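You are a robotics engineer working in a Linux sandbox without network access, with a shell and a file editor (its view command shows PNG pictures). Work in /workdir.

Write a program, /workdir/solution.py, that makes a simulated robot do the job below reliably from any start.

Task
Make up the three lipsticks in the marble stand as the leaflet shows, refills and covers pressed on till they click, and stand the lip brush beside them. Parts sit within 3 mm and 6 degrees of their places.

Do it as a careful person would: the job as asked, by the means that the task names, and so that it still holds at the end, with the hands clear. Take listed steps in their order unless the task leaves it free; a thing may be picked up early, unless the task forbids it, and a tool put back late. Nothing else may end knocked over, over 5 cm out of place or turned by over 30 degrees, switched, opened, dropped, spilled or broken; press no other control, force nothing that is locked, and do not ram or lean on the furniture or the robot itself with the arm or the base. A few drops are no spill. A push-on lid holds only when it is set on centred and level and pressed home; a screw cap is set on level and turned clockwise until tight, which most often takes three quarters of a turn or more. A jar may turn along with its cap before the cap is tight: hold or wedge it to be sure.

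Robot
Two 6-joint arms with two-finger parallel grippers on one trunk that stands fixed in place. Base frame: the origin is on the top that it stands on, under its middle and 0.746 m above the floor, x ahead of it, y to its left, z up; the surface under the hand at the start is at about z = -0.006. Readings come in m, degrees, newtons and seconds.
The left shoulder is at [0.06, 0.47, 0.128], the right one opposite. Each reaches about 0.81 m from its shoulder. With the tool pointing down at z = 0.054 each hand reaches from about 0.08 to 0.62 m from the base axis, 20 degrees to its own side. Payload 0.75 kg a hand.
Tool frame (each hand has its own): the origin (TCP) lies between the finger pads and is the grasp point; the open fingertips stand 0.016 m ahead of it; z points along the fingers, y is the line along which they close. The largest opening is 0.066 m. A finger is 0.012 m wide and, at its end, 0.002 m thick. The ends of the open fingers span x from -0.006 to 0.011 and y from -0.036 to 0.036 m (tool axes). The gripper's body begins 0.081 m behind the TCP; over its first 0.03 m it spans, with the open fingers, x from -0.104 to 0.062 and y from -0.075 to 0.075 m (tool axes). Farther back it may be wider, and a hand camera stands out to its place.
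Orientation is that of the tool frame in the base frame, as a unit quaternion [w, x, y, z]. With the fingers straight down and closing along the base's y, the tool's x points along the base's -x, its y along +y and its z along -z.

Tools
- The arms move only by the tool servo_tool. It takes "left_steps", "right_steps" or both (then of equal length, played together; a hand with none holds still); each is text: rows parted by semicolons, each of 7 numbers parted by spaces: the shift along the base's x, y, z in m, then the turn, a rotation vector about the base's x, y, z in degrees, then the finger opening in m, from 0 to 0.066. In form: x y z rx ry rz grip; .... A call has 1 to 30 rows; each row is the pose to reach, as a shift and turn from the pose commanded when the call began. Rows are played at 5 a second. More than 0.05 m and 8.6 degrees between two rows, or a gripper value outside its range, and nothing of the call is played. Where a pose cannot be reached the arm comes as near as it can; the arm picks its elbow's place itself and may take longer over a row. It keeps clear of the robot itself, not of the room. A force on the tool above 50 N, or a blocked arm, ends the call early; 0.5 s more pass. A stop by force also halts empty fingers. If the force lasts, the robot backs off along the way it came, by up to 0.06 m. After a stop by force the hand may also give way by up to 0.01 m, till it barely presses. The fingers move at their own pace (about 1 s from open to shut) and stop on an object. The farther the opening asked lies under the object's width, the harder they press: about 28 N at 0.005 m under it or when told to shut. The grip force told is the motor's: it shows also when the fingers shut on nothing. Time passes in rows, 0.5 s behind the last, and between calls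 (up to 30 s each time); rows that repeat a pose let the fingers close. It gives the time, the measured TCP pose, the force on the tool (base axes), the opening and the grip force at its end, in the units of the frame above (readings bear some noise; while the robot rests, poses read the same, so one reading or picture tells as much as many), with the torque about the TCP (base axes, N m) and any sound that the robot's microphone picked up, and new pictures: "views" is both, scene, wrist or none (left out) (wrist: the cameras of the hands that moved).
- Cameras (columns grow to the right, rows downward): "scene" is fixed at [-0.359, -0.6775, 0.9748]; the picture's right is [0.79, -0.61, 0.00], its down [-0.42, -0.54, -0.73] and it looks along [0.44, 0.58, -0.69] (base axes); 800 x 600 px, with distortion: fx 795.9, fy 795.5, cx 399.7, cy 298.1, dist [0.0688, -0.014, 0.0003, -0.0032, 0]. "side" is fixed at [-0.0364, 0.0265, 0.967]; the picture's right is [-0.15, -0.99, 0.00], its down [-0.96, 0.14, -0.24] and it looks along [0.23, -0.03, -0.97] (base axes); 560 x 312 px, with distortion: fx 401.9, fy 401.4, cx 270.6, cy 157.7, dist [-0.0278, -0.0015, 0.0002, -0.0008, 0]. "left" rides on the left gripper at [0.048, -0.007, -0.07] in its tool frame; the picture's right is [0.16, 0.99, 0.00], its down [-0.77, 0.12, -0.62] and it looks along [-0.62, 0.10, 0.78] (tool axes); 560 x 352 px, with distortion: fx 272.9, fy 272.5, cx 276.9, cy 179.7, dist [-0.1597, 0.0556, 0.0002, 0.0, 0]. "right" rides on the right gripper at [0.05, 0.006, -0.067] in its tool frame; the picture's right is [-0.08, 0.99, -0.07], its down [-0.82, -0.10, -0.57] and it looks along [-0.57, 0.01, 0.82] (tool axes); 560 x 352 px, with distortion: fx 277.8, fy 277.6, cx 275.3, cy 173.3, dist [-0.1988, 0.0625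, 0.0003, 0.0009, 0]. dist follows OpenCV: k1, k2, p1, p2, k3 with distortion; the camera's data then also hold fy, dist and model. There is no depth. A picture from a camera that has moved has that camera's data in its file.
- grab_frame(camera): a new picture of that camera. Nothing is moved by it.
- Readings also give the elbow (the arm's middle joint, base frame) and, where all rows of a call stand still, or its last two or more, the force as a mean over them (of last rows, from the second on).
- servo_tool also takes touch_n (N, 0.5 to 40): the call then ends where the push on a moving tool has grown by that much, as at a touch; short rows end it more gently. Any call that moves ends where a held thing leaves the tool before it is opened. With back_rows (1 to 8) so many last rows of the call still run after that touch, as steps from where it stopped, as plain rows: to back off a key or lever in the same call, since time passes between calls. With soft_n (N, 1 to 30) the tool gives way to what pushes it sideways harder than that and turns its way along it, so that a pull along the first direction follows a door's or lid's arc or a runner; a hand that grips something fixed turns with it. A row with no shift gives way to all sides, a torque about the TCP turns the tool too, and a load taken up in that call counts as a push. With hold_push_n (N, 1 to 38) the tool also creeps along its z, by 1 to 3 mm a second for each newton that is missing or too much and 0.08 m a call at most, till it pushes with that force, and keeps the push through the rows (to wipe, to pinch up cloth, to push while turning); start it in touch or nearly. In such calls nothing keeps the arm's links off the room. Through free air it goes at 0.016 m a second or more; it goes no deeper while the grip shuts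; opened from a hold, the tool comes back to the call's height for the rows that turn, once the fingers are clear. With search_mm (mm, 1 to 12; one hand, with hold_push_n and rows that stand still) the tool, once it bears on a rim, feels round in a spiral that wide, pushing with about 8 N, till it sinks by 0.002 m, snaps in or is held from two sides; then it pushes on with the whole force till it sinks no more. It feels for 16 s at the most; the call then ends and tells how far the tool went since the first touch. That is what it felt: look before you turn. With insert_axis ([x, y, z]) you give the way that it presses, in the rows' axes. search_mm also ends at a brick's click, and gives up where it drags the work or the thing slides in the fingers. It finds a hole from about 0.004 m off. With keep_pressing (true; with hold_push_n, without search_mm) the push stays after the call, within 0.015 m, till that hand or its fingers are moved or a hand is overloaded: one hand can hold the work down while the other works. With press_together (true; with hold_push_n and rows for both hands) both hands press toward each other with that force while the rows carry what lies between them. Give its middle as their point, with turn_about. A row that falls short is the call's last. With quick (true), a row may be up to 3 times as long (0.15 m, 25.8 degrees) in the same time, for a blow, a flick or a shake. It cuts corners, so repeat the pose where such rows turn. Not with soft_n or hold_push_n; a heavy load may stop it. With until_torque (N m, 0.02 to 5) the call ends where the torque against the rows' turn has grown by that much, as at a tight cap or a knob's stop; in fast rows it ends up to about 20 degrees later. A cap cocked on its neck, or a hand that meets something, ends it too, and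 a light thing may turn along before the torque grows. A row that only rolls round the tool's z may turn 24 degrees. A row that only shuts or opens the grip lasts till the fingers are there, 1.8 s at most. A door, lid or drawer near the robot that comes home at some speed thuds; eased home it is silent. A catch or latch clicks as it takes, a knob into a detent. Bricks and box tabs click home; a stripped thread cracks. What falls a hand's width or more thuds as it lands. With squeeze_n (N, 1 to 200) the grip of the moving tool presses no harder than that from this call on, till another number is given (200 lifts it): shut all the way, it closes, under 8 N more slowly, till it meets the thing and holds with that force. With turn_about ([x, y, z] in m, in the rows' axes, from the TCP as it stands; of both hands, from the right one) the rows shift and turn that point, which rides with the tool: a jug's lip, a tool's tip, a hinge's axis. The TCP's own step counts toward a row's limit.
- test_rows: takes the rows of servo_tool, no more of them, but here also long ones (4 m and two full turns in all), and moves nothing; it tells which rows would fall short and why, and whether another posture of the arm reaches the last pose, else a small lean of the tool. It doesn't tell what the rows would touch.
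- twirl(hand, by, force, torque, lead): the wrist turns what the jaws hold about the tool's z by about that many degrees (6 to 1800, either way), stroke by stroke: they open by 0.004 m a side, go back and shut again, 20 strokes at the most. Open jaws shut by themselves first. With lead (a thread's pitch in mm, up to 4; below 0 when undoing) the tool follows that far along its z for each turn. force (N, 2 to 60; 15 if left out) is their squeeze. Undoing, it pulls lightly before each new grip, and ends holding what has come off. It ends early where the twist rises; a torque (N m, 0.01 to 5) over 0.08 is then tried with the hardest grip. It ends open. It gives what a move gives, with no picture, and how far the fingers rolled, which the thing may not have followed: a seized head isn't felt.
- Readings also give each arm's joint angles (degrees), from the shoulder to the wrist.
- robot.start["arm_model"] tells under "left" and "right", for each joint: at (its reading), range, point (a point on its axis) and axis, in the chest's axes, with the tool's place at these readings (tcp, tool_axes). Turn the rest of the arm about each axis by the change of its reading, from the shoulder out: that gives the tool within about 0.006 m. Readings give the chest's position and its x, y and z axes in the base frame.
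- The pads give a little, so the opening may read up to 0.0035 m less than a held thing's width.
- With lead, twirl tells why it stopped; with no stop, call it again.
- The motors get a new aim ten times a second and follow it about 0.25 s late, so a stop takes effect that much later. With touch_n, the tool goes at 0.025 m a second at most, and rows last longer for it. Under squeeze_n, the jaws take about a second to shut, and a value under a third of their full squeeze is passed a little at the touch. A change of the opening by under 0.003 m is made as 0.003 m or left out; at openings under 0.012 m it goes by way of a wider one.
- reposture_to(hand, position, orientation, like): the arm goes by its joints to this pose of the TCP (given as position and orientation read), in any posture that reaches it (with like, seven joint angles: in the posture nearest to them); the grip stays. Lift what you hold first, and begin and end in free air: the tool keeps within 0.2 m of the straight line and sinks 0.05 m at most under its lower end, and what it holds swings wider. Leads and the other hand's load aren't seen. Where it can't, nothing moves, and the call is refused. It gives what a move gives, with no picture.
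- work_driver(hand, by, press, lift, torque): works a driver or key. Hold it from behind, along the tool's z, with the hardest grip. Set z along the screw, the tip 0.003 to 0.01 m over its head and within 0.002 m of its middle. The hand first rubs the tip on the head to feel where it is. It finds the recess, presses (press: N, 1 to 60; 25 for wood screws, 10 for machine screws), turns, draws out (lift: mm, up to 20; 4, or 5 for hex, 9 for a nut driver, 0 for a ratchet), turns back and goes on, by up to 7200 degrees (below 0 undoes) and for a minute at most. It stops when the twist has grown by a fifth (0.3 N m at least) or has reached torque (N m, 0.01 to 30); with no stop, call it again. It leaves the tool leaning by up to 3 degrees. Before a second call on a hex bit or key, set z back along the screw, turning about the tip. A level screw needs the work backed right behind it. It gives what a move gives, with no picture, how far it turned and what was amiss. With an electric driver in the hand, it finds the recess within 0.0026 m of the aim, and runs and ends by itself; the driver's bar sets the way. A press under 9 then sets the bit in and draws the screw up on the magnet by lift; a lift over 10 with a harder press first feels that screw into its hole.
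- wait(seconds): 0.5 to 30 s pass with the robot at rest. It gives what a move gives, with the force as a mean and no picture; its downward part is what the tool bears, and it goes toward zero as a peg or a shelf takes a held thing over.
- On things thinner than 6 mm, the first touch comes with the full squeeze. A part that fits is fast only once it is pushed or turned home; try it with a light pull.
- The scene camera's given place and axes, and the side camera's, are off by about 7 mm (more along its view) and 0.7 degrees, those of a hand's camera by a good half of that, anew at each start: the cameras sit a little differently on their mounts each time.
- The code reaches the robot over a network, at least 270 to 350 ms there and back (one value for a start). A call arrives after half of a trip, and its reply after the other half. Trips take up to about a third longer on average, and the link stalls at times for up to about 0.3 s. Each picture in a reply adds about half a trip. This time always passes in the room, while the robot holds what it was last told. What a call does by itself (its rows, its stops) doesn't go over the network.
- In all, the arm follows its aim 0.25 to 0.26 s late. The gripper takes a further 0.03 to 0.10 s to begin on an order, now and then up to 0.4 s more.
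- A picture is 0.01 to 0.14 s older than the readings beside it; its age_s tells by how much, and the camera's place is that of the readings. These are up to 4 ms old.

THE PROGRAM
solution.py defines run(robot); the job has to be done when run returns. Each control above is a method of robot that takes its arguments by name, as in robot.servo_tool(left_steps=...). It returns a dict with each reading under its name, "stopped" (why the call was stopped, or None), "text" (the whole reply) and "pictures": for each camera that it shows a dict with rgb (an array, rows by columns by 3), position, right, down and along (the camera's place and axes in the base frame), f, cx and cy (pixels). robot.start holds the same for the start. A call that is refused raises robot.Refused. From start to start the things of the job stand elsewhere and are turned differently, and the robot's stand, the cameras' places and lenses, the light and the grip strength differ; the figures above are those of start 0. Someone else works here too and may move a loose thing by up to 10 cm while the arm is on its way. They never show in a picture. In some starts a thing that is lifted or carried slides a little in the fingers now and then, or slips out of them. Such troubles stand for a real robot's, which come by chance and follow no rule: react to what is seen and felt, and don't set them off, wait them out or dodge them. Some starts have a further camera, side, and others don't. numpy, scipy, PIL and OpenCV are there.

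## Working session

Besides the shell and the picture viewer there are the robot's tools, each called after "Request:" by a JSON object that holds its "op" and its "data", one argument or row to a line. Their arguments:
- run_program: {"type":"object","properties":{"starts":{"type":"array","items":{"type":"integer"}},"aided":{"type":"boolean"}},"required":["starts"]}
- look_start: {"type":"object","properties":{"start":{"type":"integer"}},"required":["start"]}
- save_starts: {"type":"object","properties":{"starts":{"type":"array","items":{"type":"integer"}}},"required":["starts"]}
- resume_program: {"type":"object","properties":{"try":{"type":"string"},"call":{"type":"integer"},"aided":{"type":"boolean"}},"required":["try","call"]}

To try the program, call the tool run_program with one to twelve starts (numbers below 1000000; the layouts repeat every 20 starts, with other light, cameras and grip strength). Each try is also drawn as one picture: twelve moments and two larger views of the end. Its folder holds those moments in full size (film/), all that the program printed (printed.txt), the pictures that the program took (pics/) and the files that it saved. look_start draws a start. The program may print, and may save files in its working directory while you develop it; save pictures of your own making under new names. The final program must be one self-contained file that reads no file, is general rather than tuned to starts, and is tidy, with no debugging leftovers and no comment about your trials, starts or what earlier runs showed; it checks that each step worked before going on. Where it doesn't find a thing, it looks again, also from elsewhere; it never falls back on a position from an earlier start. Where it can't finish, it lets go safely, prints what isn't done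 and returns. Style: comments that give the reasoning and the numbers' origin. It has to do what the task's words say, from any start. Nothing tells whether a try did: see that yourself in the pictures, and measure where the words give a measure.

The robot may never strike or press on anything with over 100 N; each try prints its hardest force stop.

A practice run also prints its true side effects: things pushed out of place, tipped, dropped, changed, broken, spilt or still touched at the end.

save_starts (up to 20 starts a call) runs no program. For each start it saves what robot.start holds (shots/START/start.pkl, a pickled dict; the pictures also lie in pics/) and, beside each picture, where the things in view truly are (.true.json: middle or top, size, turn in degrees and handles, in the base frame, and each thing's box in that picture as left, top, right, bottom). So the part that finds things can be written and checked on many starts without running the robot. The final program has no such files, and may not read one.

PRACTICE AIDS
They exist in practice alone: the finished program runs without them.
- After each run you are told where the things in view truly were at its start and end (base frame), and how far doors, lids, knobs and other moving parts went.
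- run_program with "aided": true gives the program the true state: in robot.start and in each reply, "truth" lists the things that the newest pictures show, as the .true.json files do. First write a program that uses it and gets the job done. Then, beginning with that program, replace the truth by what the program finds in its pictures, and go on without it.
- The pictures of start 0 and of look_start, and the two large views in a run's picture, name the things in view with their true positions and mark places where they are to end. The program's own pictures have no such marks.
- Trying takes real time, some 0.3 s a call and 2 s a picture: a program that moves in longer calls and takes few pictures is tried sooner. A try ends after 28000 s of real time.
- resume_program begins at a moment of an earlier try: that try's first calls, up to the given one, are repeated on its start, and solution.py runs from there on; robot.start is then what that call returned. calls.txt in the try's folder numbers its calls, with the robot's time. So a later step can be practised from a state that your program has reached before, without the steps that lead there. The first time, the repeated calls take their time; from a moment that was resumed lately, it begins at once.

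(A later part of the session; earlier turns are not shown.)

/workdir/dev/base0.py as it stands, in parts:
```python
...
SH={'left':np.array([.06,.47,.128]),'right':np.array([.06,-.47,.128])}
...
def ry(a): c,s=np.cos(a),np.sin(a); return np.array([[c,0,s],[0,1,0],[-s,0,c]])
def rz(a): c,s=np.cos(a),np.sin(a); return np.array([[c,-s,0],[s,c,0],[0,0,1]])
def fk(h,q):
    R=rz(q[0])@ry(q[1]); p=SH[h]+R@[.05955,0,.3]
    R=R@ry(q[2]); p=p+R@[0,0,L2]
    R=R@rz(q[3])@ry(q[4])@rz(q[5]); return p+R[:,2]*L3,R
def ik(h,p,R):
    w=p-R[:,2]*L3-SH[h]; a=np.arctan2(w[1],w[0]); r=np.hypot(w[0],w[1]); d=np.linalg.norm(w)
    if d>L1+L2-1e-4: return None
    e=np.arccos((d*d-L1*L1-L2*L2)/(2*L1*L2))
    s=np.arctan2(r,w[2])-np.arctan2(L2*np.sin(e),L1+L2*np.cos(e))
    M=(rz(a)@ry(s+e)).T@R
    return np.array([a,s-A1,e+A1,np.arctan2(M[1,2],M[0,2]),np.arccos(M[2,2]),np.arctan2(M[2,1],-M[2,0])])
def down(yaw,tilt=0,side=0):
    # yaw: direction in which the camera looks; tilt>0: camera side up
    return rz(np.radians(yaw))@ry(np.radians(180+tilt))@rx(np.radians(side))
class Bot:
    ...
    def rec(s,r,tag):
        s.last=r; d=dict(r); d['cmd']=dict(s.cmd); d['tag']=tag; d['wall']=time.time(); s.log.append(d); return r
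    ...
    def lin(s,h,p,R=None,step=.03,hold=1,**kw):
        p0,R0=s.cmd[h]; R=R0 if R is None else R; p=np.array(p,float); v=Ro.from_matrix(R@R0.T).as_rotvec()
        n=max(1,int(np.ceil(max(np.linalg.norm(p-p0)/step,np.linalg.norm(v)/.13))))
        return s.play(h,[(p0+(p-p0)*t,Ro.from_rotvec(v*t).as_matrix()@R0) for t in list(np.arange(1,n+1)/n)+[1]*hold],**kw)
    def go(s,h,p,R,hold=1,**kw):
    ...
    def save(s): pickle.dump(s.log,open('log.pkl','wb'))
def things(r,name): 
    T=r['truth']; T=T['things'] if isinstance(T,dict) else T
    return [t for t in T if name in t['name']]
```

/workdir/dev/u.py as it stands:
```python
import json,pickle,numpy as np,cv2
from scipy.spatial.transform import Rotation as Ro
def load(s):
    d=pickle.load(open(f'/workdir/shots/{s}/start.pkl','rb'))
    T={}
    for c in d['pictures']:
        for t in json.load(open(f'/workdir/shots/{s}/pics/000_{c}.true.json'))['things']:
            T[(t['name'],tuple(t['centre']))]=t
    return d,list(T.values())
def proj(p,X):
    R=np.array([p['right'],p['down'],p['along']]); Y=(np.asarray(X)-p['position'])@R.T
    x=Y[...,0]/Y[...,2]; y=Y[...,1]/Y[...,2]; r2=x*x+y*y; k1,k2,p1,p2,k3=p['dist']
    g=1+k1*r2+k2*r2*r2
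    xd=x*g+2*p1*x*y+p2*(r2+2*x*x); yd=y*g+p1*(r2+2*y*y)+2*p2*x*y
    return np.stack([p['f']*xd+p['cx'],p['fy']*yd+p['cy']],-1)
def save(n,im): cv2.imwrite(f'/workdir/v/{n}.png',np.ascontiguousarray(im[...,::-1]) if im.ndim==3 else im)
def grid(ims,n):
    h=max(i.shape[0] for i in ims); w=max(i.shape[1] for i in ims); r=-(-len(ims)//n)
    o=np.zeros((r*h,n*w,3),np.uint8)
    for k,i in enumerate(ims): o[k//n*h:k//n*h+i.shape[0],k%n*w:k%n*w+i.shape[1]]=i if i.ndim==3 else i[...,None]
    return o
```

View /workdir/v/a.png

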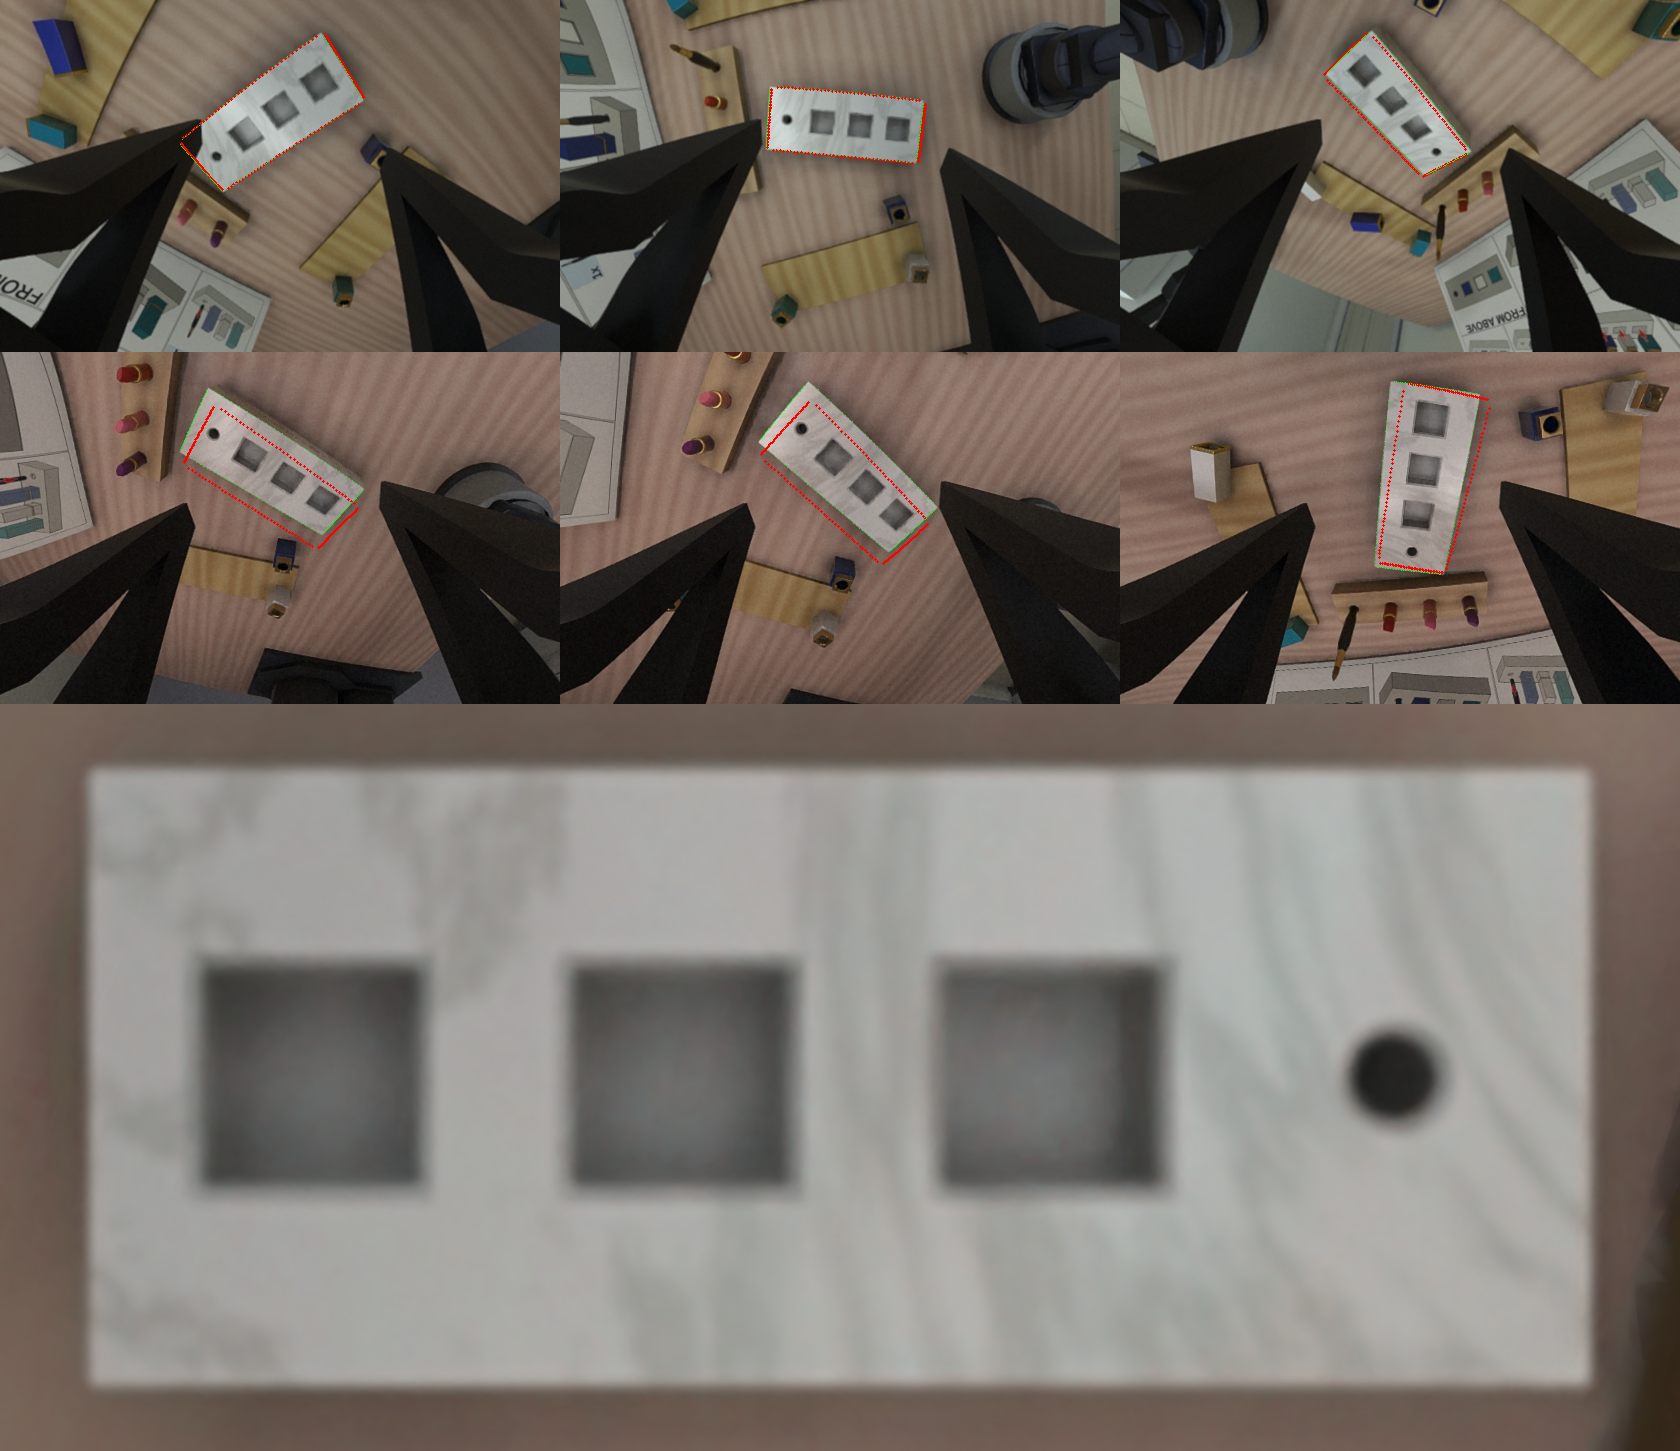

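```bash
cd /workdir/dev; cat > t4.py <<'EOF'
from u import *
from base0 import *
from scipy.optimize import least_squares
np.set_printoptions(suppress=True,linewidth=200)
L=pickle.load(open('/tmp/e1.pkl','rb'))
c=np.array([.226,.013,.02]); Rs=rz(np.radians(-18)); a,b=.161/2,.0662/2
C0=np.array([[a,b,0],[-a,b,0],[-a,-b,0],[a,-b,0]])
E=lambda v:Ro.from_rotvec(v).as_matrix()
def gtorque(h,q):
    def U(q):
        R=rz(q[0])@ry(q[1]); e=R@[.05955,0,.3]; R2=R@ry(q[2]); w=e+R2@[0,0,L2]; R3=R2@rz(q[3])@ry(q[4])@rz(q[5])
        return 9.81*(.8*(R@[.01,0,.2])[2]+.73*(e+R2@[0,0,.18])[2]+.75*(w+R3@[-.02,0,.1])[2])
    return np.array([(U(q-d)-U(q+d))/2e-4 for d in np.eye(6)*1e-4])
for h in SH:
    D=[d for d in L if h in d['tag']]
    for d in D:
        qq=d[h+'_orientation']; d['R']=Ro.from_quat(qq[1:]+qq[:1]).as_matrix(); d['p']=np.array(d[h+'_position']); d['q']=ik(h,d['p'],d['R'])
        d['dq']=ik(h,*d['cmd'][h])-d['q']; d['g']=gtorque(h,d['q'])
        d['uv']=proj(d['true'],C0@Rs.T+c)
    def res(x):
        o=[]
        for d in D:
            p,R=fk(h,d['q']+x[:6]+x[20:26]*d['g']+x[26:32]*np.tanh(d['g']/.02)+x[32:38]*np.tanh(d['dq']/.003)); P=d['pictures'][h]
            M=R@E(x[6:9])@d['R'].T; q=dict(P); q['position']=p+R@(d['R'].T@(P['position']-d['p'])+x[9:12])
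            for k in('right','down','along'): q[k]=M@P[k]
            o.append(proj(q,(C0*[1+x[18],1+x[19],1])@Rs.T@E(x[12:15]).T+c+x[15:18])-d['uv'])
        return np.array(o)
    for name,idx in dict(cam=[*range(6,12),14,15,16,17,18,19],j=[*range(12),18,19],jb=list(range(20)),jg=[*range(12),14,15,16,17,18,19,*range(20,26)],jgs=[*range(12),*range(14,20),*range(26,32)],jd=[*range(12),*range(14,20),*range(32,38)],all=[*range(12),*range(14,38)]).items():
        sg=np.r_[[.03]*6,[.01]*3,[.004]*3,.02,.02,.005,[.0005]*3,.005,.005,[.02]*18]
        def f(y):
            x=np.zeros(38); x[idx]=y; return np.r_[res(x).ravel()/.15,x/sg]
        y=least_squares(f,np.zeros(len(idx))).x; x=np.zeros(38); x[idx]=y
        print(h,name,'rms px %.2f'%res(x).std(),'dq',np.degrees(x[:6]).round(2),'cam',np.degrees(x[6:9]).round(2),(x[9:12]*1e3).round(1),'base',np.degrees(x[12:15]).round(2),(x[15:18]*1e3).round(1),x[18:20].round(4),np.degrees(x[20:][x[20:]!=0]).round(2))
EOF
python3 t4.py
```

```text
left cam rms px 0.65 dq [0. 0. 0. 0. 0. 0.] cam [ 0.04 -0.27  0.7 ] [ 0.   1.6 -1.9] base [ 0.    0.   -0.35] [2.8 0.6 0.7] [0.0048 0.0049] []
left j rms px 0.26 dq [ 0.17  0.31 -0.18 -0.66  0.12  0.05] cam [ 0.13 -0.37  0.5 ] [-0.2  1.6 -1.3] base [0. 0. 0.] [0. 0. 0.] [-0.0015 -0.0021] []
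left jb rms px 0.18 dq [ 0.16  0.34 -0.3  -0.66  0.03  0.24] cam [ 0.08 -0.33  0.33] [-0.3  1.3 -1.2] base [-0.05  0.25 -0.04] [ 0.5 -1.3 -0. ] [ 0.     -0.0007] []
left jg rms px 0.18 dq [ 0.14  0.06 -0.34 -0.62  0.    0.26] cam [ 0.08 -0.35  0.34] [-0.2  1.4 -1. ] base [ 0.   0.  -0.1] [ 0.5 -1.3  0.8] [ 0.0004 -0.0001] [-0.    0.02  0.03  0.04 -0.02 -0.53]
left jgs rms px 0.18 dq [ 0.14  0.18 -0.23 -0.62  0.01  0.26] cam [ 0.06 -0.35  0.35] [-0.2  1.3 -1. ] base [ 0.    0.   -0.11] [ 0.7 -1.7  0.7] [ 0.0001 -0.0003] [ 0.    0.08 -0.1  -0.01  0.01 -0.01]
left jd rms px 0.18 dq [ 0.13  0.21 -0.29 -0.62  0.02  0.25] cam [ 0.09 -0.37  0.29] [-0.   1.4 -1. ] base [ 0.    0.   -0.03] [ 0.6 -1.6  0.8] [0.0012 0.0005] [-0.    0.05  0.05 -0.01  0.03  0.01]
left all rms px 0.17 dq [ 0.13  0.12 -0.31 -0.61  0.03  0.28] cam [ 0.09 -0.37  0.29] [-0.1  1.4 -1. ] base [ 0.    0.   -0.07] [ 0.6 -1.6  0.9] [0.001  0.0003] [-0.    0.01  0.04  0.   -0.09  0.07  0.    0.05 -0.14 -0.    0.01 -0.02  0.    0.05  0.05 -0.    0.03  0.01]
right cam rms px 1.04 dq [0. 0. 0. 0. 0. 0.] cam [-0.44 -0.44  2.38] [-6.1 -0.3  7.8] base [0.   0.   0.23] [ 3.5 -9.6 -1.8] [-0.0074 -0.0112] []
right j rms px 0.28 dq [ 0.28 -0.18 -0.08  0.68 -1.11  2.46] cam [ 0.22 -0.31  0.47] [-6.3  0.9  7.1] base [0. 0. 0.] [0. 0. 0.] [-0.0014 -0.003 ] []
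right jb rms px 0.15 dq [ 0.35 -0.28 -0.09  0.52 -1.24  2.1 ] cam [ 0.57 -0.3   0.16] [-6.4  1.6  8. ] base [-0.25 -0.44  0.76] [0.6 1.1 0.1] [-0.0017 -0.0023] []
right jg rms px 0.19 dq [ 0.24 -0.67 -0.11  0.71 -1.17  1.93] cam [ 0.53 -0.3   0.25] [-6.6  1.4  8.5] base [0.   0.   0.76] [0.3 0.  0.3] [-0.0007 -0.0019] [ 0.    0.02  0.06  0.45 -0.06 -0.03]
right jgs rms px 0.20 dq [ 0.26 -0.22 -0.03  0.68 -1.2   2.01] cam [ 0.52 -0.27  0.25] [-6.5  1.4  7.5] base [0.  0.  0.7] [0.5 0.6 0.5] [-0.0009 -0.002 ] [ 0.   -0.1  -0.01  0.01 -0.01  0.01]
right jd rms px 0.20 dq [ 0.27 -0.25 -0.12  0.67 -1.18  1.96] cam [ 0.49 -0.29  0.31] [-6.4  1.4  7.3] base [0.  0.  0.7] [0.5 0.8 0.6] [-0.0009 -0.0022] [0.   0.   0.01 0.   0.   0.02]
right all rms px 0.19 dq [ 0.24 -0.54 -0.09  0.71 -1.17  1.96] cam [ 0.52 -0.29  0.26] [-6.8  1.4  8.8] base [0.   0.   0.74] [ 0.2 -0.1  0.3] [-0.0011 -0.0021] [ 0.    0.03  0.09  0.5   0.02  0.08 -0.   -0.24 -0.04  0.   -0.01  0.02 -0.    0.    0.01 -0.    0.01  0.03]
```

```bash
cd /workdir; cat > dev/e2.py <<'EOF'
def run(robot):
    b=Bot(robot)
    try:
        st=things(robot.start,'marble')[0]; c=np.array(st['centre']); c[2]=st['foot_top_z'][1]
        park={'left':([.25,.4,.25],down(-20)),'right':([.25,-.4,.25],down(20))}
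        b.lin('left',b.cmd['left'][0],tag='zero')
        for h in SH: b.go(h,*park[h],tag='park')
        h='left'
        p=c+[0,0,.08]; R=down(-70)
        b.go(h,p+[0,0,.1],R,tag='go'); b.go(h,p,R,tag='go',views='wrist')
        b.rec(robot.wait(seconds=1),'wait'); b.rec(robot.wait(seconds=5),'wait')
        q0=ik(h,p,R)
        for j in range(6):
            for a in [.25,.5,.75,1,1.5,2,1.75,1.5,1.25,1,.75,.5,0,-.5,-1,-2,-1.75,-1.5,-1.25,-1,-.5,0]:
                q=q0.copy(); q[j]+=np.radians(a); b.lin(h,*fk(h,q),hold=0,tag=f'j{j}')
        for g in (.05,.04,.03,.024,.015,.008,0):
            b.grip[h]=g; b.lin(h,p,R,hold=0,views='wrist',tag='grip')
        Rs=rz(np.radians(st['yaw'])); p=c+Rs@[0,.022,.03]
        b.lin(h,p,R,views='wrist',tag='press')
        for k in range(1,19): 
            r=b.lin(h,p-[0,0,.003*k],R,views='wrist',tag='press')
            if r['stopped']: print(r['text']); break
        for k in range(1,9): r=b.lin(h,b.cmd[h][0]+[0,0,.008],R,views='wrist',tag='lift')
        r=b.lin(h,b.cmd[h][0]-[0,0,.06],R,step=.004,touch_n=3,tag='touch'); print(r['text'])
        r=b.lin(h,b.cmd[h][0],R,tag='zero')
        r=b.lin(h,b.cmd[h][0],R,hold=20,hold_push_n=25,views='wrist',tag='push'); print(r['text'])
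        r=b.lin(h,b.cmd[h][0],R,tag='zero')
        r=b.lin(h,b.cmd[h][0]+[0,0,.06],R,tag='up')
    finally: b.save()
EOF
cat dev/base0.py dev/e2.py > solution.py
```

```text
(no output)
```

Request:
{"op": "run_program", "data": {
  "starts": [5,22],
  "aided": true
}}

```text
start 5: the program ran to its end; ended at 211 s after 178 calls; force stops 0; side effects: none; picture: runs/004_start5/film.png
truly, at the start (base frame, m): marble lipstick stand middle [0.226, 0.013, 0.006], turned -18.0 degrees; lipstick case middle [0.35, 0.219, 0.016], turned 30.0 degrees; lipstick case middle [0.178, 0.195, 0.016], turned 72.0 degrees; lipstick case middle [0.188, 0.118, 0.01], turned 96.0 degrees; lip brush middle [0.349, -0.084, 0.046], turned -19.0 degrees; lipstick refill middle [0.355, -0.001, 0.021], turned 33.0 degrees; lipstick cover middle [0.379, -0.184, 0.009], turned 2.0 degrees; lipstick refill middle [0.352, -0.042, 0.021], turned 62.0 degrees; lipstick cover middle [0.173, -0.174, 0.009], turned 171.0 degrees; lipstick refill middle [0.358, 0.04, 0.021], turned 30.0 degrees; lipstick cover middle [0.283, -0.194, 0.009], turned -114.0 degrees; refill rack middle [0.353, -0.022, 0.001], turned -94.0 degrees; case board middle [0.263, 0.19, -0.005], turned -85.0 degrees; lipstick leaflet middle [0.547, -0.04, 0.124], turned -88.0 degrees; cover board middle [0.277, -0.176, -0.005], turned -93.0 degrees
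truly, at the end (base frame, m): marble lipstick stand middle [0.227, 0.009, 0.006], turned -17.0 degrees; lipstick case middle [0.35, 0.219, 0.016], turned 30.0 degrees; lipstick case middle [0.178, 0.195, 0.016], turned 72.0 degrees; lipstick case middle [0.188, 0.118, 0.01], turned 96.0 degrees; lip brush middle [0.349, -0.084, 0.046], turned -19.0 degrees; lipstick refill middle [0.355, -0.001, 0.021], turned 33.0 degrees; lipstick cover middle [0.379, -0.184, 0.009], turned 2.0 degrees; lipstick refill middle [0.352, -0.042, 0.021], turned 62.0 degrees; lipstick cover middle [0.173, -0.174, 0.009], turned 171.0 degrees; lipstick refill middle [0.358, 0.04, 0.021], turned 30.0 degrees; lipstick cover middle [0.283, -0.194, 0.009], turned -114.0 degrees; refill rack middle [0.353, -0.022, 0.001], turned -94.0 degrees; case board middle [0.263, 0.19, -0.005], turned -85.0 degrees; cover board middle [0.277, -0.176, -0.005], turned -93.0 degrees; lipstick leaflet middle [0.547, -0.04, 0.124], turned -88.0 degrees
STOP touch stopped in row 3 (left hand): the force on the tool changed by as much as was asked; the commanded pose now lies on the row's line, as far along as the tool got
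t: 202.2
left_position: [0.2313, 0.0368, 0.0502]
left_orientation: [-0.013, 0.573, 0.819, -0.004]
left_force: [2.1, -4.5, 0.5]
left_moment: [0.12, 0.07, 0.04]
left_finger_gap: 0.0
left_gripper_force: 25.8
left_joint angles: [67.9, 27.7, 0.0, 85.0, 1.2, 68.2, -2.5]
left_elbow: [0.1321, 0.2921, 0.366]
right_position: [0.2521, -0.4008, 0.2521]
right_orientation: [0.005, -0.172, 0.985, 0.003]
right_force: [0.0, -0.4, -0.2]
right_moment: [0.01, -0.04, -0.01]
right_finger_gap: 0.066
right_gripper_force: 0.1
right_joint angles: [19.5, -29.5, 0.0, 113.1, 0.3, 95.8, -0.4]
right_elbow: [-0.0297, -0.502, 0.418]
left joints allow a turn about the tool's z of: [170.0, -170.0]
chest position: [-0.0001, 0.0001, 0.1279]
chest axes: [[1.0, 0.0, 0.0], [0.0, 1.0, 0.0], [0.0, 0.0, 1.0]]
stopped in row 3 (left hand): the force on the tool changed by as much as was asked; the commanded pose now lies on the row's line, as far along as the tool got
t: 208.4
left_position: [0.234, 0.0295, 0.0378]
left_orientation: [0.011, 0.573, 0.819, -0.019]
left_force: [-1.0, 3.1, 26.3]
left_mean force: [-0.72, 1.41, 20.74]
left_moment: [0.42, 0.18, -0.01]
left_finger_gap: 0.0
left_gripper_force: 25.1
left_joint angles: [68.0, 28.1, 0.0, 86.9, 1.3, 62.8, -2.6]
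left_elbow: [0.1331, 0.29, 0.3641]
right_position: [0.2521, -0.4008, 0.2521]
right_orientation: [0.005, -0.172, 0.985, 0.003]
right_force: [0.2, -0.7, 0.1]
right_mean force: [-0.24, -0.35, -0.25]
right_moment: [0.05, -0.02, 0.0]
right_finger_gap: 0.066
right_gripper_force: 0.1
right_joint angles: [19.5, -29.5, 0.0, 113.1, 0.3, 95.8, -0.4]
right_elbow: [-0.0297, -0.502, 0.418]
left joints allow a turn about the tool's z of: [170.0, -170.0]
chest position: [-0.0001, 0.0001, 0.1279]
chest axes: [[1.0, 0.0, 0.0002], [0.0, 1.0, 0.0], [-0.0002, 0.0, 1.0]]

start 22: the program ran to its end; ended at 210 s after 177 calls; force stops 0; side effects: none; picture: runs/004_start22/film.png
truly, at the start (base frame, m): marble lipstick stand middle [0.253, -0.047, 0.009], turned 137.0 degrees; lipstick case middle [0.359, 0.084, 0.017], turned -154.0 degrees; lipstick case middle [0.432, 0.127, 0.02], turned -130.0 degrees; lipstick case middle [0.306, 0.09, 0.014], turned -115.0 degrees; lip brush middle [0.418, -0.134, 0.053], turned 35.0 degrees; lipstick refill middle [0.37, -0.034, 0.002], turned 84.0 degrees; lipstick cover middle [0.254, -0.214, 0.013], turned 93.0 degrees; lipstick refill middle [0.442, 0.0, 0.026], turned -132.0 degrees; lipstick cover middle [0.191, -0.186, 0.012], turned 174.0 degrees; lipstick refill middle [0.434, -0.045, 0.026], turned -77.0 degrees; lipstick cover middle [0.396, -0.214, 0.013], turned -14.0 degrees; refill rack middle [0.43, -0.067, 0.004], turned -100.0 degrees; case board middle [0.325, 0.146, -0.003], turned -96.0 degrees; lipstick leaflet middle [0.593, -0.014, 0.127], turned -94.0 degrees; cover board middle [0.302, -0.22, -0.003], turned -96.0 degrees
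truly, at the end (base frame, m): marble lipstick stand middle [0.254, -0.054, 0.009], turned 137.0 degrees; lipstick case middle [0.359, 0.084, 0.017], turned -154.0 degrees; lipstick case middle [0.432, 0.127, 0.02], turned -130.0 degrees; lipstick case middle [0.306, 0.09, 0.014], turned -115.0 degrees; lip brush middle [0.418, -0.134, 0.053], turned 35.0 degrees; lipstick refill middle [0.37, -0.034, 0.002], turned 84.0 degrees; lipstick cover middle [0.254, -0.214, 0.013], turned 93.0 degrees; lipstick refill middle [0.442, 0.0, 0.026], turned -132.0 degrees; lipstick cover middle [0.191, -0.186, 0.012], turned 174.0 degrees; lipstick refill middle [0.434, -0.045, 0.026], turned -77.0 degrees; lipstick cover middle [0.396, -0.214, 0.013], turned -14.0 degrees; cover board middle [0.302, -0.22, -0.003], turned -96.0 degrees; refill rack middle [0.43, -0.067, 0.004], turned -100.0 degrees; case board middle [0.325, 0.146, -0.003], turned -96.0 degrees; lipstick leaflet middle [0.593, -0.014, 0.127], turned -94.0 degrees
unreachable left [ 0.253 -0.047  0.205]
STOP touch stopped in row 3 (left hand): the force on the tool changed by as much as was asked; the commanded pose now lies on the row's line, as far along as the tool got
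t: 201.3
left_position: [0.2379, -0.0589, 0.0593]
left_orientation: [-0.011, 0.572, 0.82, -0.003]
left_force: [-0.4, 2.1, -0.9]
left_moment: [-0.09, -0.04, -0.03]
left_finger_gap: 0.0
left_gripper_force: 19.4
left_joint angles: [71.0, 47.6, 0.0, 47.6, 1.0, 85.6, 1.1]
left_elbow: [0.1451, 0.223, 0.2859]
right_position: [0.2506, -0.4006, 0.2536]
right_orientation: [-0.005, -0.173, 0.985, 0.005]
right_force: [-1.0, -1.1, -0.8]
right_moment: [0.05, -0.09, 0.03]
right_finger_gap: 0.0659
right_gripper_force: 0.0
right_joint angles: [19.3, -29.0, 0.0, 112.5, 0.7, 97.1, -0.6]
right_elbow: [-0.0279, -0.5011, 0.4188]
left joints allow a turn about the tool's z of: [170.0, -170.0]
chest position: [-0.0002, -0.0, 0.1281]
chest axes: [[1.0, 0.0, 0.0], [0.0, 1.0, 0.0], [0.0, 0.0, 1.0]]
stopped in row 3 (left hand): the force on the tool changed by as much as was asked; the commanded pose now lies on the row's line, as far along as the tool got
t: 207.5
left_position: [0.2412, -0.0678, 0.041]
left_orientation: [0.016, 0.571, 0.821, -0.023]
left_force: [-0.2, 2.0, 29.8]
left_mean force: [-0.16, 1.52, 17.6]
left_moment: [0.51, 0.11, -0.04]
left_finger_gap: 0.0
left_gripper_force: 19.8
left_joint angles: [71.0, 47.3, 0.0, 51.8, 1.0, 77.9, 1.2]
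left_elbow: [0.1449, 0.2229, 0.288]
right_position: [0.2506, -0.4006, 0.2536]
right_orientation: [-0.005, -0.173, 0.985, 0.005]
right_force: [-0.1, -0.4, -0.5]
right_mean force: [-0.74, -0.18, -0.7]
right_moment: [0.05, -0.05, 0.0]
right_finger_gap: 0.0659
right_gripper_force: 0.0
right_joint angles: [19.3, -29.0, 0.0, 112.5, 0.7, 97.1, -0.6]
right_elbow: [-0.0279, -0.5011, 0.4188]
left joints allow a turn about the tool's z of: [170.0, -170.0]
chest position: [-0.0002, -0.0, 0.1281]
chest axes: [[1.0, 0.0, 0.0002], [0.0, 1.0, -0.0001], [-0.0002, 0.0001, 1.0]]
```

```bash
cd /workdir/dev; python3 -c "import matplotlib" ; cat > t5.py <<'EOF'
from u import *
from base0 import *
import sys
np.set_printoptions(suppress=True,linewidth=200)
h='left'
for run in ('004_start5','004_start22'):
  L=pickle.load(open(f'../runs/{run}/log.pkl','rb'))
  # true commanded at start presumably exactly vertical
  R0=L[0]['cmd'][h][1]; fix=R0.T@down(0)
  print(run,L[-1]['wall']-L[0]['wall'],L[0]['wall']%10000)
  for d in L:
    qq=d[h+'_orientation']; d['R']=Ro.from_quat(qq[1:]+qq[:1]).as_matrix(); d['p']=np.array(d[h+'_position'])
    a=d[h+'_joint angles']; d['q']=np.array([-a[0],a[1],a[3],-a[4],a[5],-a[6]]); d['qc']=np.degrees(ik(h,d['cmd'][h][0],d['cmd'][h][1]@fix))
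  for d in L[:8]: print(d['tag'],d['t'],d['p'],((d['p']-d['cmd'][h][0])*1e3).round(1),d['q'],(d['q']-d['qc']).round(2))
  for j in range(6):
    D=[d for d in L if d['tag']==f'j{j}']; q0=D[-1]['qc']
    if j==0: print('cmd',np.array([d['qc'][j]-q0[j] for d in D]).round(2))
    print(j,np.array([d['q'][j]-q0[j] for d in D]).round(2), 'others range',np.ptp([d['q'] for d in D],axis=0).round(1))
  if run[-1]=='5':
   for d in L[-38:]: print(d['tag'],d['t'],(d['cmd'][h][0]*1e3).round(1),(d['p']*1e3).round(1),(d['q']-d['qc']).round(1),d[h+'_force'],d[h+'_moment'],d[h+'_finger_gap'],d[h+'_gripper_force'])
   save('a',grid([d['pictures'][h]['rgb'] for d in L if d['tag']=='grip'][1:]+[d['pictures'][h]['rgb'] for d in L if d['tag']=='press'][::8],3))
EOF
python3 t5.py
```

```text
004_start5 143.1134340763092 5079.18704199791
start 0.0 [0.3423 0.0833 0.2099] [0. 0. 0.] [-53.9  25.9  56.8  -0.   98.3 -53.5] [-0.03  0.89 -1.5  -0.    1.62  0.37]
zero 1.1 [0.3421 0.0837 0.2099] [-0.2  0.4  0. ] [-53.9  25.9  56.8  -0.   98.4 -53.5] [-0.03  0.89 -1.5  -0.    1.72  0.37]
park 3.9 [0.2541 0.3989 0.2575] [ 4.1 -1.1  7.5] [-19.5 -28.7 111.5  -0.7  97.    0.2] [-0.07  1.18 -2.28  0.11  1.47  0.06]
park 5.9 [0.2541 0.3988 0.2574] [ 4.1 -1.2  7.4] [-19.5 -28.7 111.5  -0.7  97.    0.2] [-0.07  1.18 -2.28  0.11  1.47  0.06]
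go 8.9 [0.2255 0.0148 0.2013] [-0.5  1.8  1.3] [-69.6  26.5  57.5  -1.1  96.3  -0. ] [ 0.11  0.37 -0.91 -0.29  1.41  0.12]
go 10.6 [0.2253 0.0133 0.1045] [-0.7  0.3  4.5] [-69.7  27.6  74.3  -1.1  78.    0.3] [ 0.01  0.01 -0.95 -0.27  1.4   0.16]
wait 12.6 [0.2253 0.0136 0.1041] [-0.7  0.6  4.1] [-69.7  27.7  74.3  -1.1  78.    0.3] [ 0.01  0.11 -0.95 -0.27  1.4   0.16]
wait 18.4 [0.2253 0.0136 0.1041] [-0.7  0.6  4.1] [-69.7  27.7  74.3  -1.1  78.    0.3] [ 0.01  0.11 -0.95 -0.27  1.4   0.16]
cmd [ 0.25  0.5   0.75  1.    1.5   2.    1.75  1.5   1.25  1.    0.75  0.5   0.   -0.5  -1.   -2.   -1.75 -1.5  -1.25 -1.   -0.5   0.  ]
0 [ 0.31  0.51  0.71  1.01  1.41  1.91  1.91  1.71  1.61  1.31  1.11  0.81  0.21 -0.19 -0.79 -1.79 -1.59 -1.49 -1.29 -1.09 -0.49  0.11] others range [3.7 0.1 0.7 0.  0.4 0.2]
1 [ 0.11  0.11  0.41  1.11  1.11  1.71  1.71  1.71  1.71  1.71  1.71  1.71  1.71  1.01  0.81 -0.49 -0.49 -0.49 -0.49 -0.49 -0.49 -0.29] others range [0.1 2.2 0.6 0.1 0.7 0.1]
2 [-0.15 -0.15  0.15  0.25  0.75  1.25  1.25  1.25  1.25  0.75  0.75  0.45 -0.15 -0.45 -1.05 -2.15 -2.15 -1.75 -1.55 -1.35 -1.25 -0.75] others range [0.  0.1 3.4 0.2 0.5 0. ]
3 [-0.07 -0.07 -0.07  0.73  1.03  1.53  1.53  1.43  1.43  1.03  0.73  0.73  0.13 -0.47 -0.77 -1.97 -1.97 -1.77 -1.67 -1.37 -0.97 -0.47] others range [0.1 0.  0.4 3.5 0.4 0.2]
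4 [ 1.6  1.7  1.6  2.1  2.3  2.8  3.2  3.1  3.   2.5  2.4  2.1  1.6  1.2  0.6 -0.3 -0.3 -0.3  0.1  0.1  0.7  1.2] others range [0.1 0.  0.4 0.3 3.5 0.2]
5 [ 0.56  0.86  0.86  1.16  1.76  2.16  2.16  2.16  1.76  1.76  1.26  1.26  0.76  0.16 -0.14 -1.24 -1.24 -1.24 -0.94 -0.64 -0.24  0.06] others range [0.1 0.  0.  0.  0.  3.4]
grip 156.4 [226.  13. 100.] [225.9  15.1 102.2] [ 0.1  0.  -0.4 -0.2  1.2  0.5] [0.0, -0.3, 0.8] [0.1, 0.03, -0.01] 0.04 0.0
grip 157.8 [226.  13. 100.] [225.9  15.1 102.2] [ 0.1  0.  -0.4 -0.2  1.2  0.5] [-0.7, 0.1, 1.4] [0.11, 0.0, -0.03] 0.03 0.1
grip 159.2 [226.  13. 100.] [225.9  15.1 102.2] [ 0.1  0.  -0.4 -0.2  1.2  0.5] [-0.2, 0.4, 0.8] [0.12, -0.01, 0.0] 0.0241 0.0
grip 160.6 [226.  13. 100.] [225.9  15.1 102.2] [ 0.1  0.  -0.4 -0.2  1.2  0.5] [-0.1, 0.9, 0.4] [0.15, 0.02, 0.0] 0.015 0.0
grip 161.9 [226.  13. 100.] [225.9  15.1 102.2] [ 0.1  0.  -0.4 -0.2  1.2  0.5] [-0.1, 1.1, 0.7] [0.11, 0.0, -0.02] 0.0081 0.0
grip 163.3 [226.  13. 100.] [225.9  15.1 102.2] [ 0.1  0.  -0.4 -0.2  1.2  0.5] [-0.2, 0.9, 0.5] [0.09, 0.01, -0.03] 0.0 26.0
press 164.9 [232.8  33.9  50. ] [232.1  35.1  52.4] [ 0.   0.2 -0.8 -0.1  1.6  0.3] [1.9, -2.9, 1.8] [0.18, 0.01, 0.01] 0.0 25.7
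press 166.2 [232.8  33.9  47. ] [231.6  36.8  49.7] [ 0.  -0.  -0.4 -0.1  1.6  0.4] [1.0, -3.9, 1.5] [0.15, 0.05, -0.02] 0.0 25.9
press 167.6 [232.8  33.9  44. ] [232.   35.6  49.1] [ 0.  -0.3 -0.5 -0.1  1.5  0.4] [0.4, -2.0, 1.0] [0.15, 0.04, -0.01] 0.0 26.4
press 169.0 [232.8  33.9  41. ] [231.9  36.3  46.4] [ 0.  -0.5 -0.3 -0.1  1.3  0.5] [0.3, -1.9, 1.1] [0.15, 0.01, 0.0] 0.0 25.4
press 170.4 [232.8  33.9  38. ] [232.1  35.6  44.2] [ 0.  -0.6 -0.3 -0.1  1.3  0.5] [0.7, -0.7, 2.5] [0.17, 0.0, -0.05] 0.0 25.9
press 171.8 [232.8  33.9  35. ] [232.   36.1  41.8] [ 0.  -0.7 -0.2 -0.1  1.3  0.5] [0.2, -0.6, 2.2] [0.17, 0.0, -0.04] 0.0 25.4
press 173.2 [232.8  33.9  32. ] [232.   35.6  38.9] [ 0.  -0.7 -0.4 -0.1  1.4  0.5] [0.1, -1.6, 1.7] [0.14, 0.01, -0.04] 0.0 25.6
press 174.5 [232.8  33.9  29. ] [232.2  35.1  37.6] [ 0.  -0.7 -0.6 -0.1  1.7  0.5] [0.5, 0.4, 11.2] [0.26, 0.04, -0.03] 0.0 25.8
press 175.9 [232.8  33.9  26. ] [232.5  34.1  37.7] [ 0.  -1.1 -0.7 -0.2  1.8  0.5] [-0.5, -0.4, 11.4] [0.26, 0.06, 0.0] 0.0 25.6
press 177.2 [232.8  33.9  23. ] [232.7  33.4  37.7] [ 0.  -1.3 -0.8 -0.2  1.9  0.5] [-0.8, 1.9, 15.8] [0.33, 0.08, -0.01] 0.0 25.9
press 178.6 [232.8  33.9  20. ] [232.8  32.4  37.6] [ 0.  -1.6 -0.9 -0.2  2.   0.4] [-0.9, 3.2, 16.6] [0.35, 0.14, 0.01] 0.0 25.7
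press 180.0 [232.8  33.9  17. ] [233.2  31.2  37.8] [ 0.  -2.  -1.  -0.3  1.9  0.4] [-2.1, 1.1, 21.8] [0.43, 0.11, 0.0] 0.0 26.0
press 181.3 [232.8  33.9  14. ] [233.4  30.3  37.8] [ 0.  -2.2 -1.1 -0.3  2.   0.4] [-1.5, 3.7, 25.0] [0.4, 0.16, 0.0] 0.0 25.4
press 182.7 [232.8  33.9  11. ] [234.   29.   37.9] [ 0.  -2.6 -1.2 -0.3  1.9  0.4] [-0.6, 1.6, 29.1] [0.45, 0.13, -0.03] 0.0 25.6
press 184.1 [232.8  33.9   8. ] [234.2  28.2  38. ] [ 0.  -3.  -1.2 -0.3  2.   0.4] [-1.7, 5.5, 30.9] [0.44, 0.21, 0.02] 0.0 25.5
press 185.5 [232.8  33.9   5. ] [234.7  27.1  37.9] [ 0.  -3.3 -1.4 -0.3  2.   0.4] [-2.5, 5.6, 32.8] [0.47, 0.2, 0.01] 0.0 25.7
press 186.8 [232.8  33.9   2. ] [235.1  26.1  37.9] [ 0.  -3.6 -1.5 -0.2  2.1  0.4] [-2.8, 6.6, 34.3] [0.48, 0.18, -0.02] 0.0 25.4
press 188.2 [232.8  33.9  -1. ] [235.5  25.   37.9] [ 0.  -3.9 -1.6 -0.2  2.2  0.5] [-2.6, 5.1, 41.4] [0.59, 0.25, 0.0] 0.0 25.4
press 189.6 [232.8  33.9  -4. ] [236.   24.   38.1] [ 0.  -4.2 -1.8 -0.3  2.3  0.5] [-3.1, 7.0, 39.3] [0.51, 0.23, 0.0] 0.0 25.6
lift 191.0 [232.8  33.9   4. ] [236.1  23.9  38.1] [ 0.  -3.4 -1.4 -0.2  1.1  0.5] [0.0, -2.2, 33.3] [0.3, 0.11, 0.0] 0.0 25.6
lift 192.4 [232.8  33.9  12. ] [235.6  25.3  37.9] [ 0.  -2.6 -1.  -0.4  0.5  0.5] [0.6, -2.3, 20.3] [-0.05, -0.02, -0.02] 0.0 25.4
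lift 193.7 [232.8  33.9  20. ] [234.   29.2  37.8] [ 0.  -1.9 -0.5 -0.4  0.6  0.5] [0.8, -2.8, 10.9] [-0.08, 0.0, 0.0] 0.0 25.7
lift 195.1 [232.8  33.9  28. ] [232.2  33.3  37.9] [ 0.  -1.1 -0.1 -0.4  0.6  0.6] [0.1, 0.1, 3.5] [-0.14, -0.02, 0.02] 0.0 26.0
lift 196.5 [232.8  33.9  36. ] [230.2  38.2  37.7] [ 0.  -0.4  0.5 -0.4  1.   0.6] [0.0, 2.0, 0.2] [-0.16, -0.02, 0.02] 0.0 25.3
lift 197.8 [232.8  33.9  44. ] [229.9  38.8  41.2] [ 0.   0.2  0.3 -0.3  1.2  0.5] [-1.2, 2.5, -1.4] [-0.12, -0.03, 0.03] 0.0 26.0
lift 199.2 [232.8  33.9  52. ] [230.1  39.3  45.3] [ 0.   0.8  0.1 -0.3  1.3  0.5] [0.0, 0.3, -2.6] [-0.12, -0.04, 0.01] 0.0 25.9
lift 200.6 [232.8  33.9  60. ] [230.3  39.1  50.6] [ 0.1  1.1  0.  -0.3  1.1  0.6] [-0.5, -1.0, -3.0] [-0.16, -0.03, 0.0] 0.0 25.9
touch 202.2 [232.8  33.9   0. ] [231.3  36.8  50.2] [ 0.1 -4.1 -3.7 -0.2  9.2  0.4] [2.1, -4.5, 0.5] [0.12, 0.07, 0.04] 0.0 25.8
zero 203.4 [232.8  33.9   0. ] [231.4  36.4  50.1] [ 0.1 -4.1 -3.7 -0.2  9.1  0.4] [1.5, -4.7, 0.5] [0.1, 0.09, 0.05] 0.0 25.6
push 208.4 [232.8  33.9   0. ] [234.   29.5  37.8] [ 0.  -3.7 -1.8 -0.3  3.8  0.5] [-1.0, 3.1, 26.3] [0.42, 0.18, -0.01] 0.0 25.1
zero 209.8 [232.8  33.9   0. ] [234.   29.4  37.8] [ 0.  -3.7 -1.8 -0.3  3.8  0.5] [-1.1, 2.6, 26.6] [0.4, 0.2, 0.01] 0.0 26.3
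up 211.2 [232.8  33.9  60. ] [230.8  37.9  63.9] [ 0.1  0.4 -1.6 -0.3  3.5  0.6] [0.3, 1.3, -2.9] [-0.14, -0.01, 0.03] 0.0 25.4
004_start22 143.48594975471497 5079.096405029297
start 0.0 [0.3513 0.0257 0.2132] [0. 0. 0.] [-56.8  48.7  15.3  -0.  116.9 -56.4] [-0.05  3.78 -7.35 -0.    4.46  0.35]
zero 1.1 [0.3516 0.0253 0.2085] [ 0.3 -0.4 -4.7] [-56.8  48.6  16.4  -0.  116.4 -56.4] [-0.05  3.68 -6.25 -0.    3.96  0.35]
park 4.3 [0.252  0.3996 0.2586] [ 2.  -0.4  8.6] [-19.3 -29.  111.5  -0.9  97.4   0.5] [ 0.25  0.73 -2.17 -0.21  1.69  0.46]
park 6.4 [0.252  0.3996 0.2586] [ 2.  -0.4  8.6] [-19.3 -29.  111.5  -0.9  97.4   0.5] [ 0.25  0.73 -2.17 -0.21  1.69  0.46]
go 9.8 [ 0.2513 -0.0442  0.1095] [-1.7  2.8  4.5] [-69.2  43.5  45.6  -1.1  91.2   0.6] [ 0.08 -0.32 -0.31 -0.41  1.26  0.22]
wait 11.7 [ 0.2513 -0.0442  0.1095] [-1.7  2.8  4.5] [-69.2  43.5  45.6  -1.1  91.2   0.6] [ 0.08 -0.32 -0.31 -0.41  1.26  0.22]
wait 17.6 [ 0.2513 -0.0442  0.1096] [-1.7  2.8  4.6] [-69.2  43.5  45.6  -1.1  91.2   0.6] [ 0.08 -0.32 -0.31 -0.41  1.26  0.22]
j0 18.6 [ 0.2516 -0.0441  0.1096] [-3.7  2.1  4.6] [-69.2  43.5  45.6  -1.1  91.2   0.7] [-0.17 -0.32 -0.31 -0.41  1.26  0.32]
cmd [ 0.25  0.5   0.75  1.    1.5   2.    1.75  1.5   1.25  1.    0.75  0.5   0.   -0.5  -1.   -2.   -1.75 -1.5  -1.25 -1.   -0.5   0.  ]
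0 [ 0.08  0.38  0.68  0.98  1.58  2.08  2.08  1.78  1.58  1.18  1.08  0.78  0.28 -0.22 -0.72 -1.82 -1.82 -1.52 -1.22 -1.12 -0.52  0.08] others range [3.9 0.3 0.2 0.  0.  0.2]
1 [-0.02  0.38  0.48  0.58  1.28  1.68  1.68  1.68  1.68  1.68  1.68  1.68  1.48  1.48  0.68 -0.12 -0.32 -0.32 -0.32 -0.32 -0.32 -0.32] others range [0.  2.  0.8 0.1 0.8 0. ]
2 [-0.01 -0.01 -0.01  0.59  0.59  1.29  1.29  0.89  1.09  0.89  0.29 -0.11 -0.51 -1.31 -1.61 -2.51 -2.11 -1.81 -1.81 -1.61 -1.11 -0.61] others range [0.1 0.4 3.8 0.  0.5 0.1]
3 [-0.41 -0.11  0.09  0.39  0.79  1.29  1.39  1.39  0.99  0.99  0.59  0.19 -0.31 -0.71 -1.11 -2.01 -2.01 -2.01 -1.71 -1.71 -0.91 -0.61] others range [0.  0.  0.1 3.4 0.5 0. ]
4 [ 1.26  1.56  1.76  1.76  2.56  2.76  2.96  3.16  2.96  2.76  2.56  2.36  1.36  1.06  0.46 -0.54 -0.54 -0.84 -0.64 -0.14  0.56  1.26] others range [0.  0.  1.2 0.3 4.  0. ]
5 [ 0.62  1.02  1.02  1.42  1.72  2.22  2.42  2.02  2.02  1.72  1.42  1.12  0.82  0.22 -0.18 -1.28 -1.38 -1.08 -0.98 -0.68 -0.28  0.22] others range [0.  0.  0.  0.  0.  3.8]Traceback (most recent call last):
  File "<string>", line 1, in <module>
    import matplotlib
ModuleNotFoundError: No module named 'matplotlib'
```

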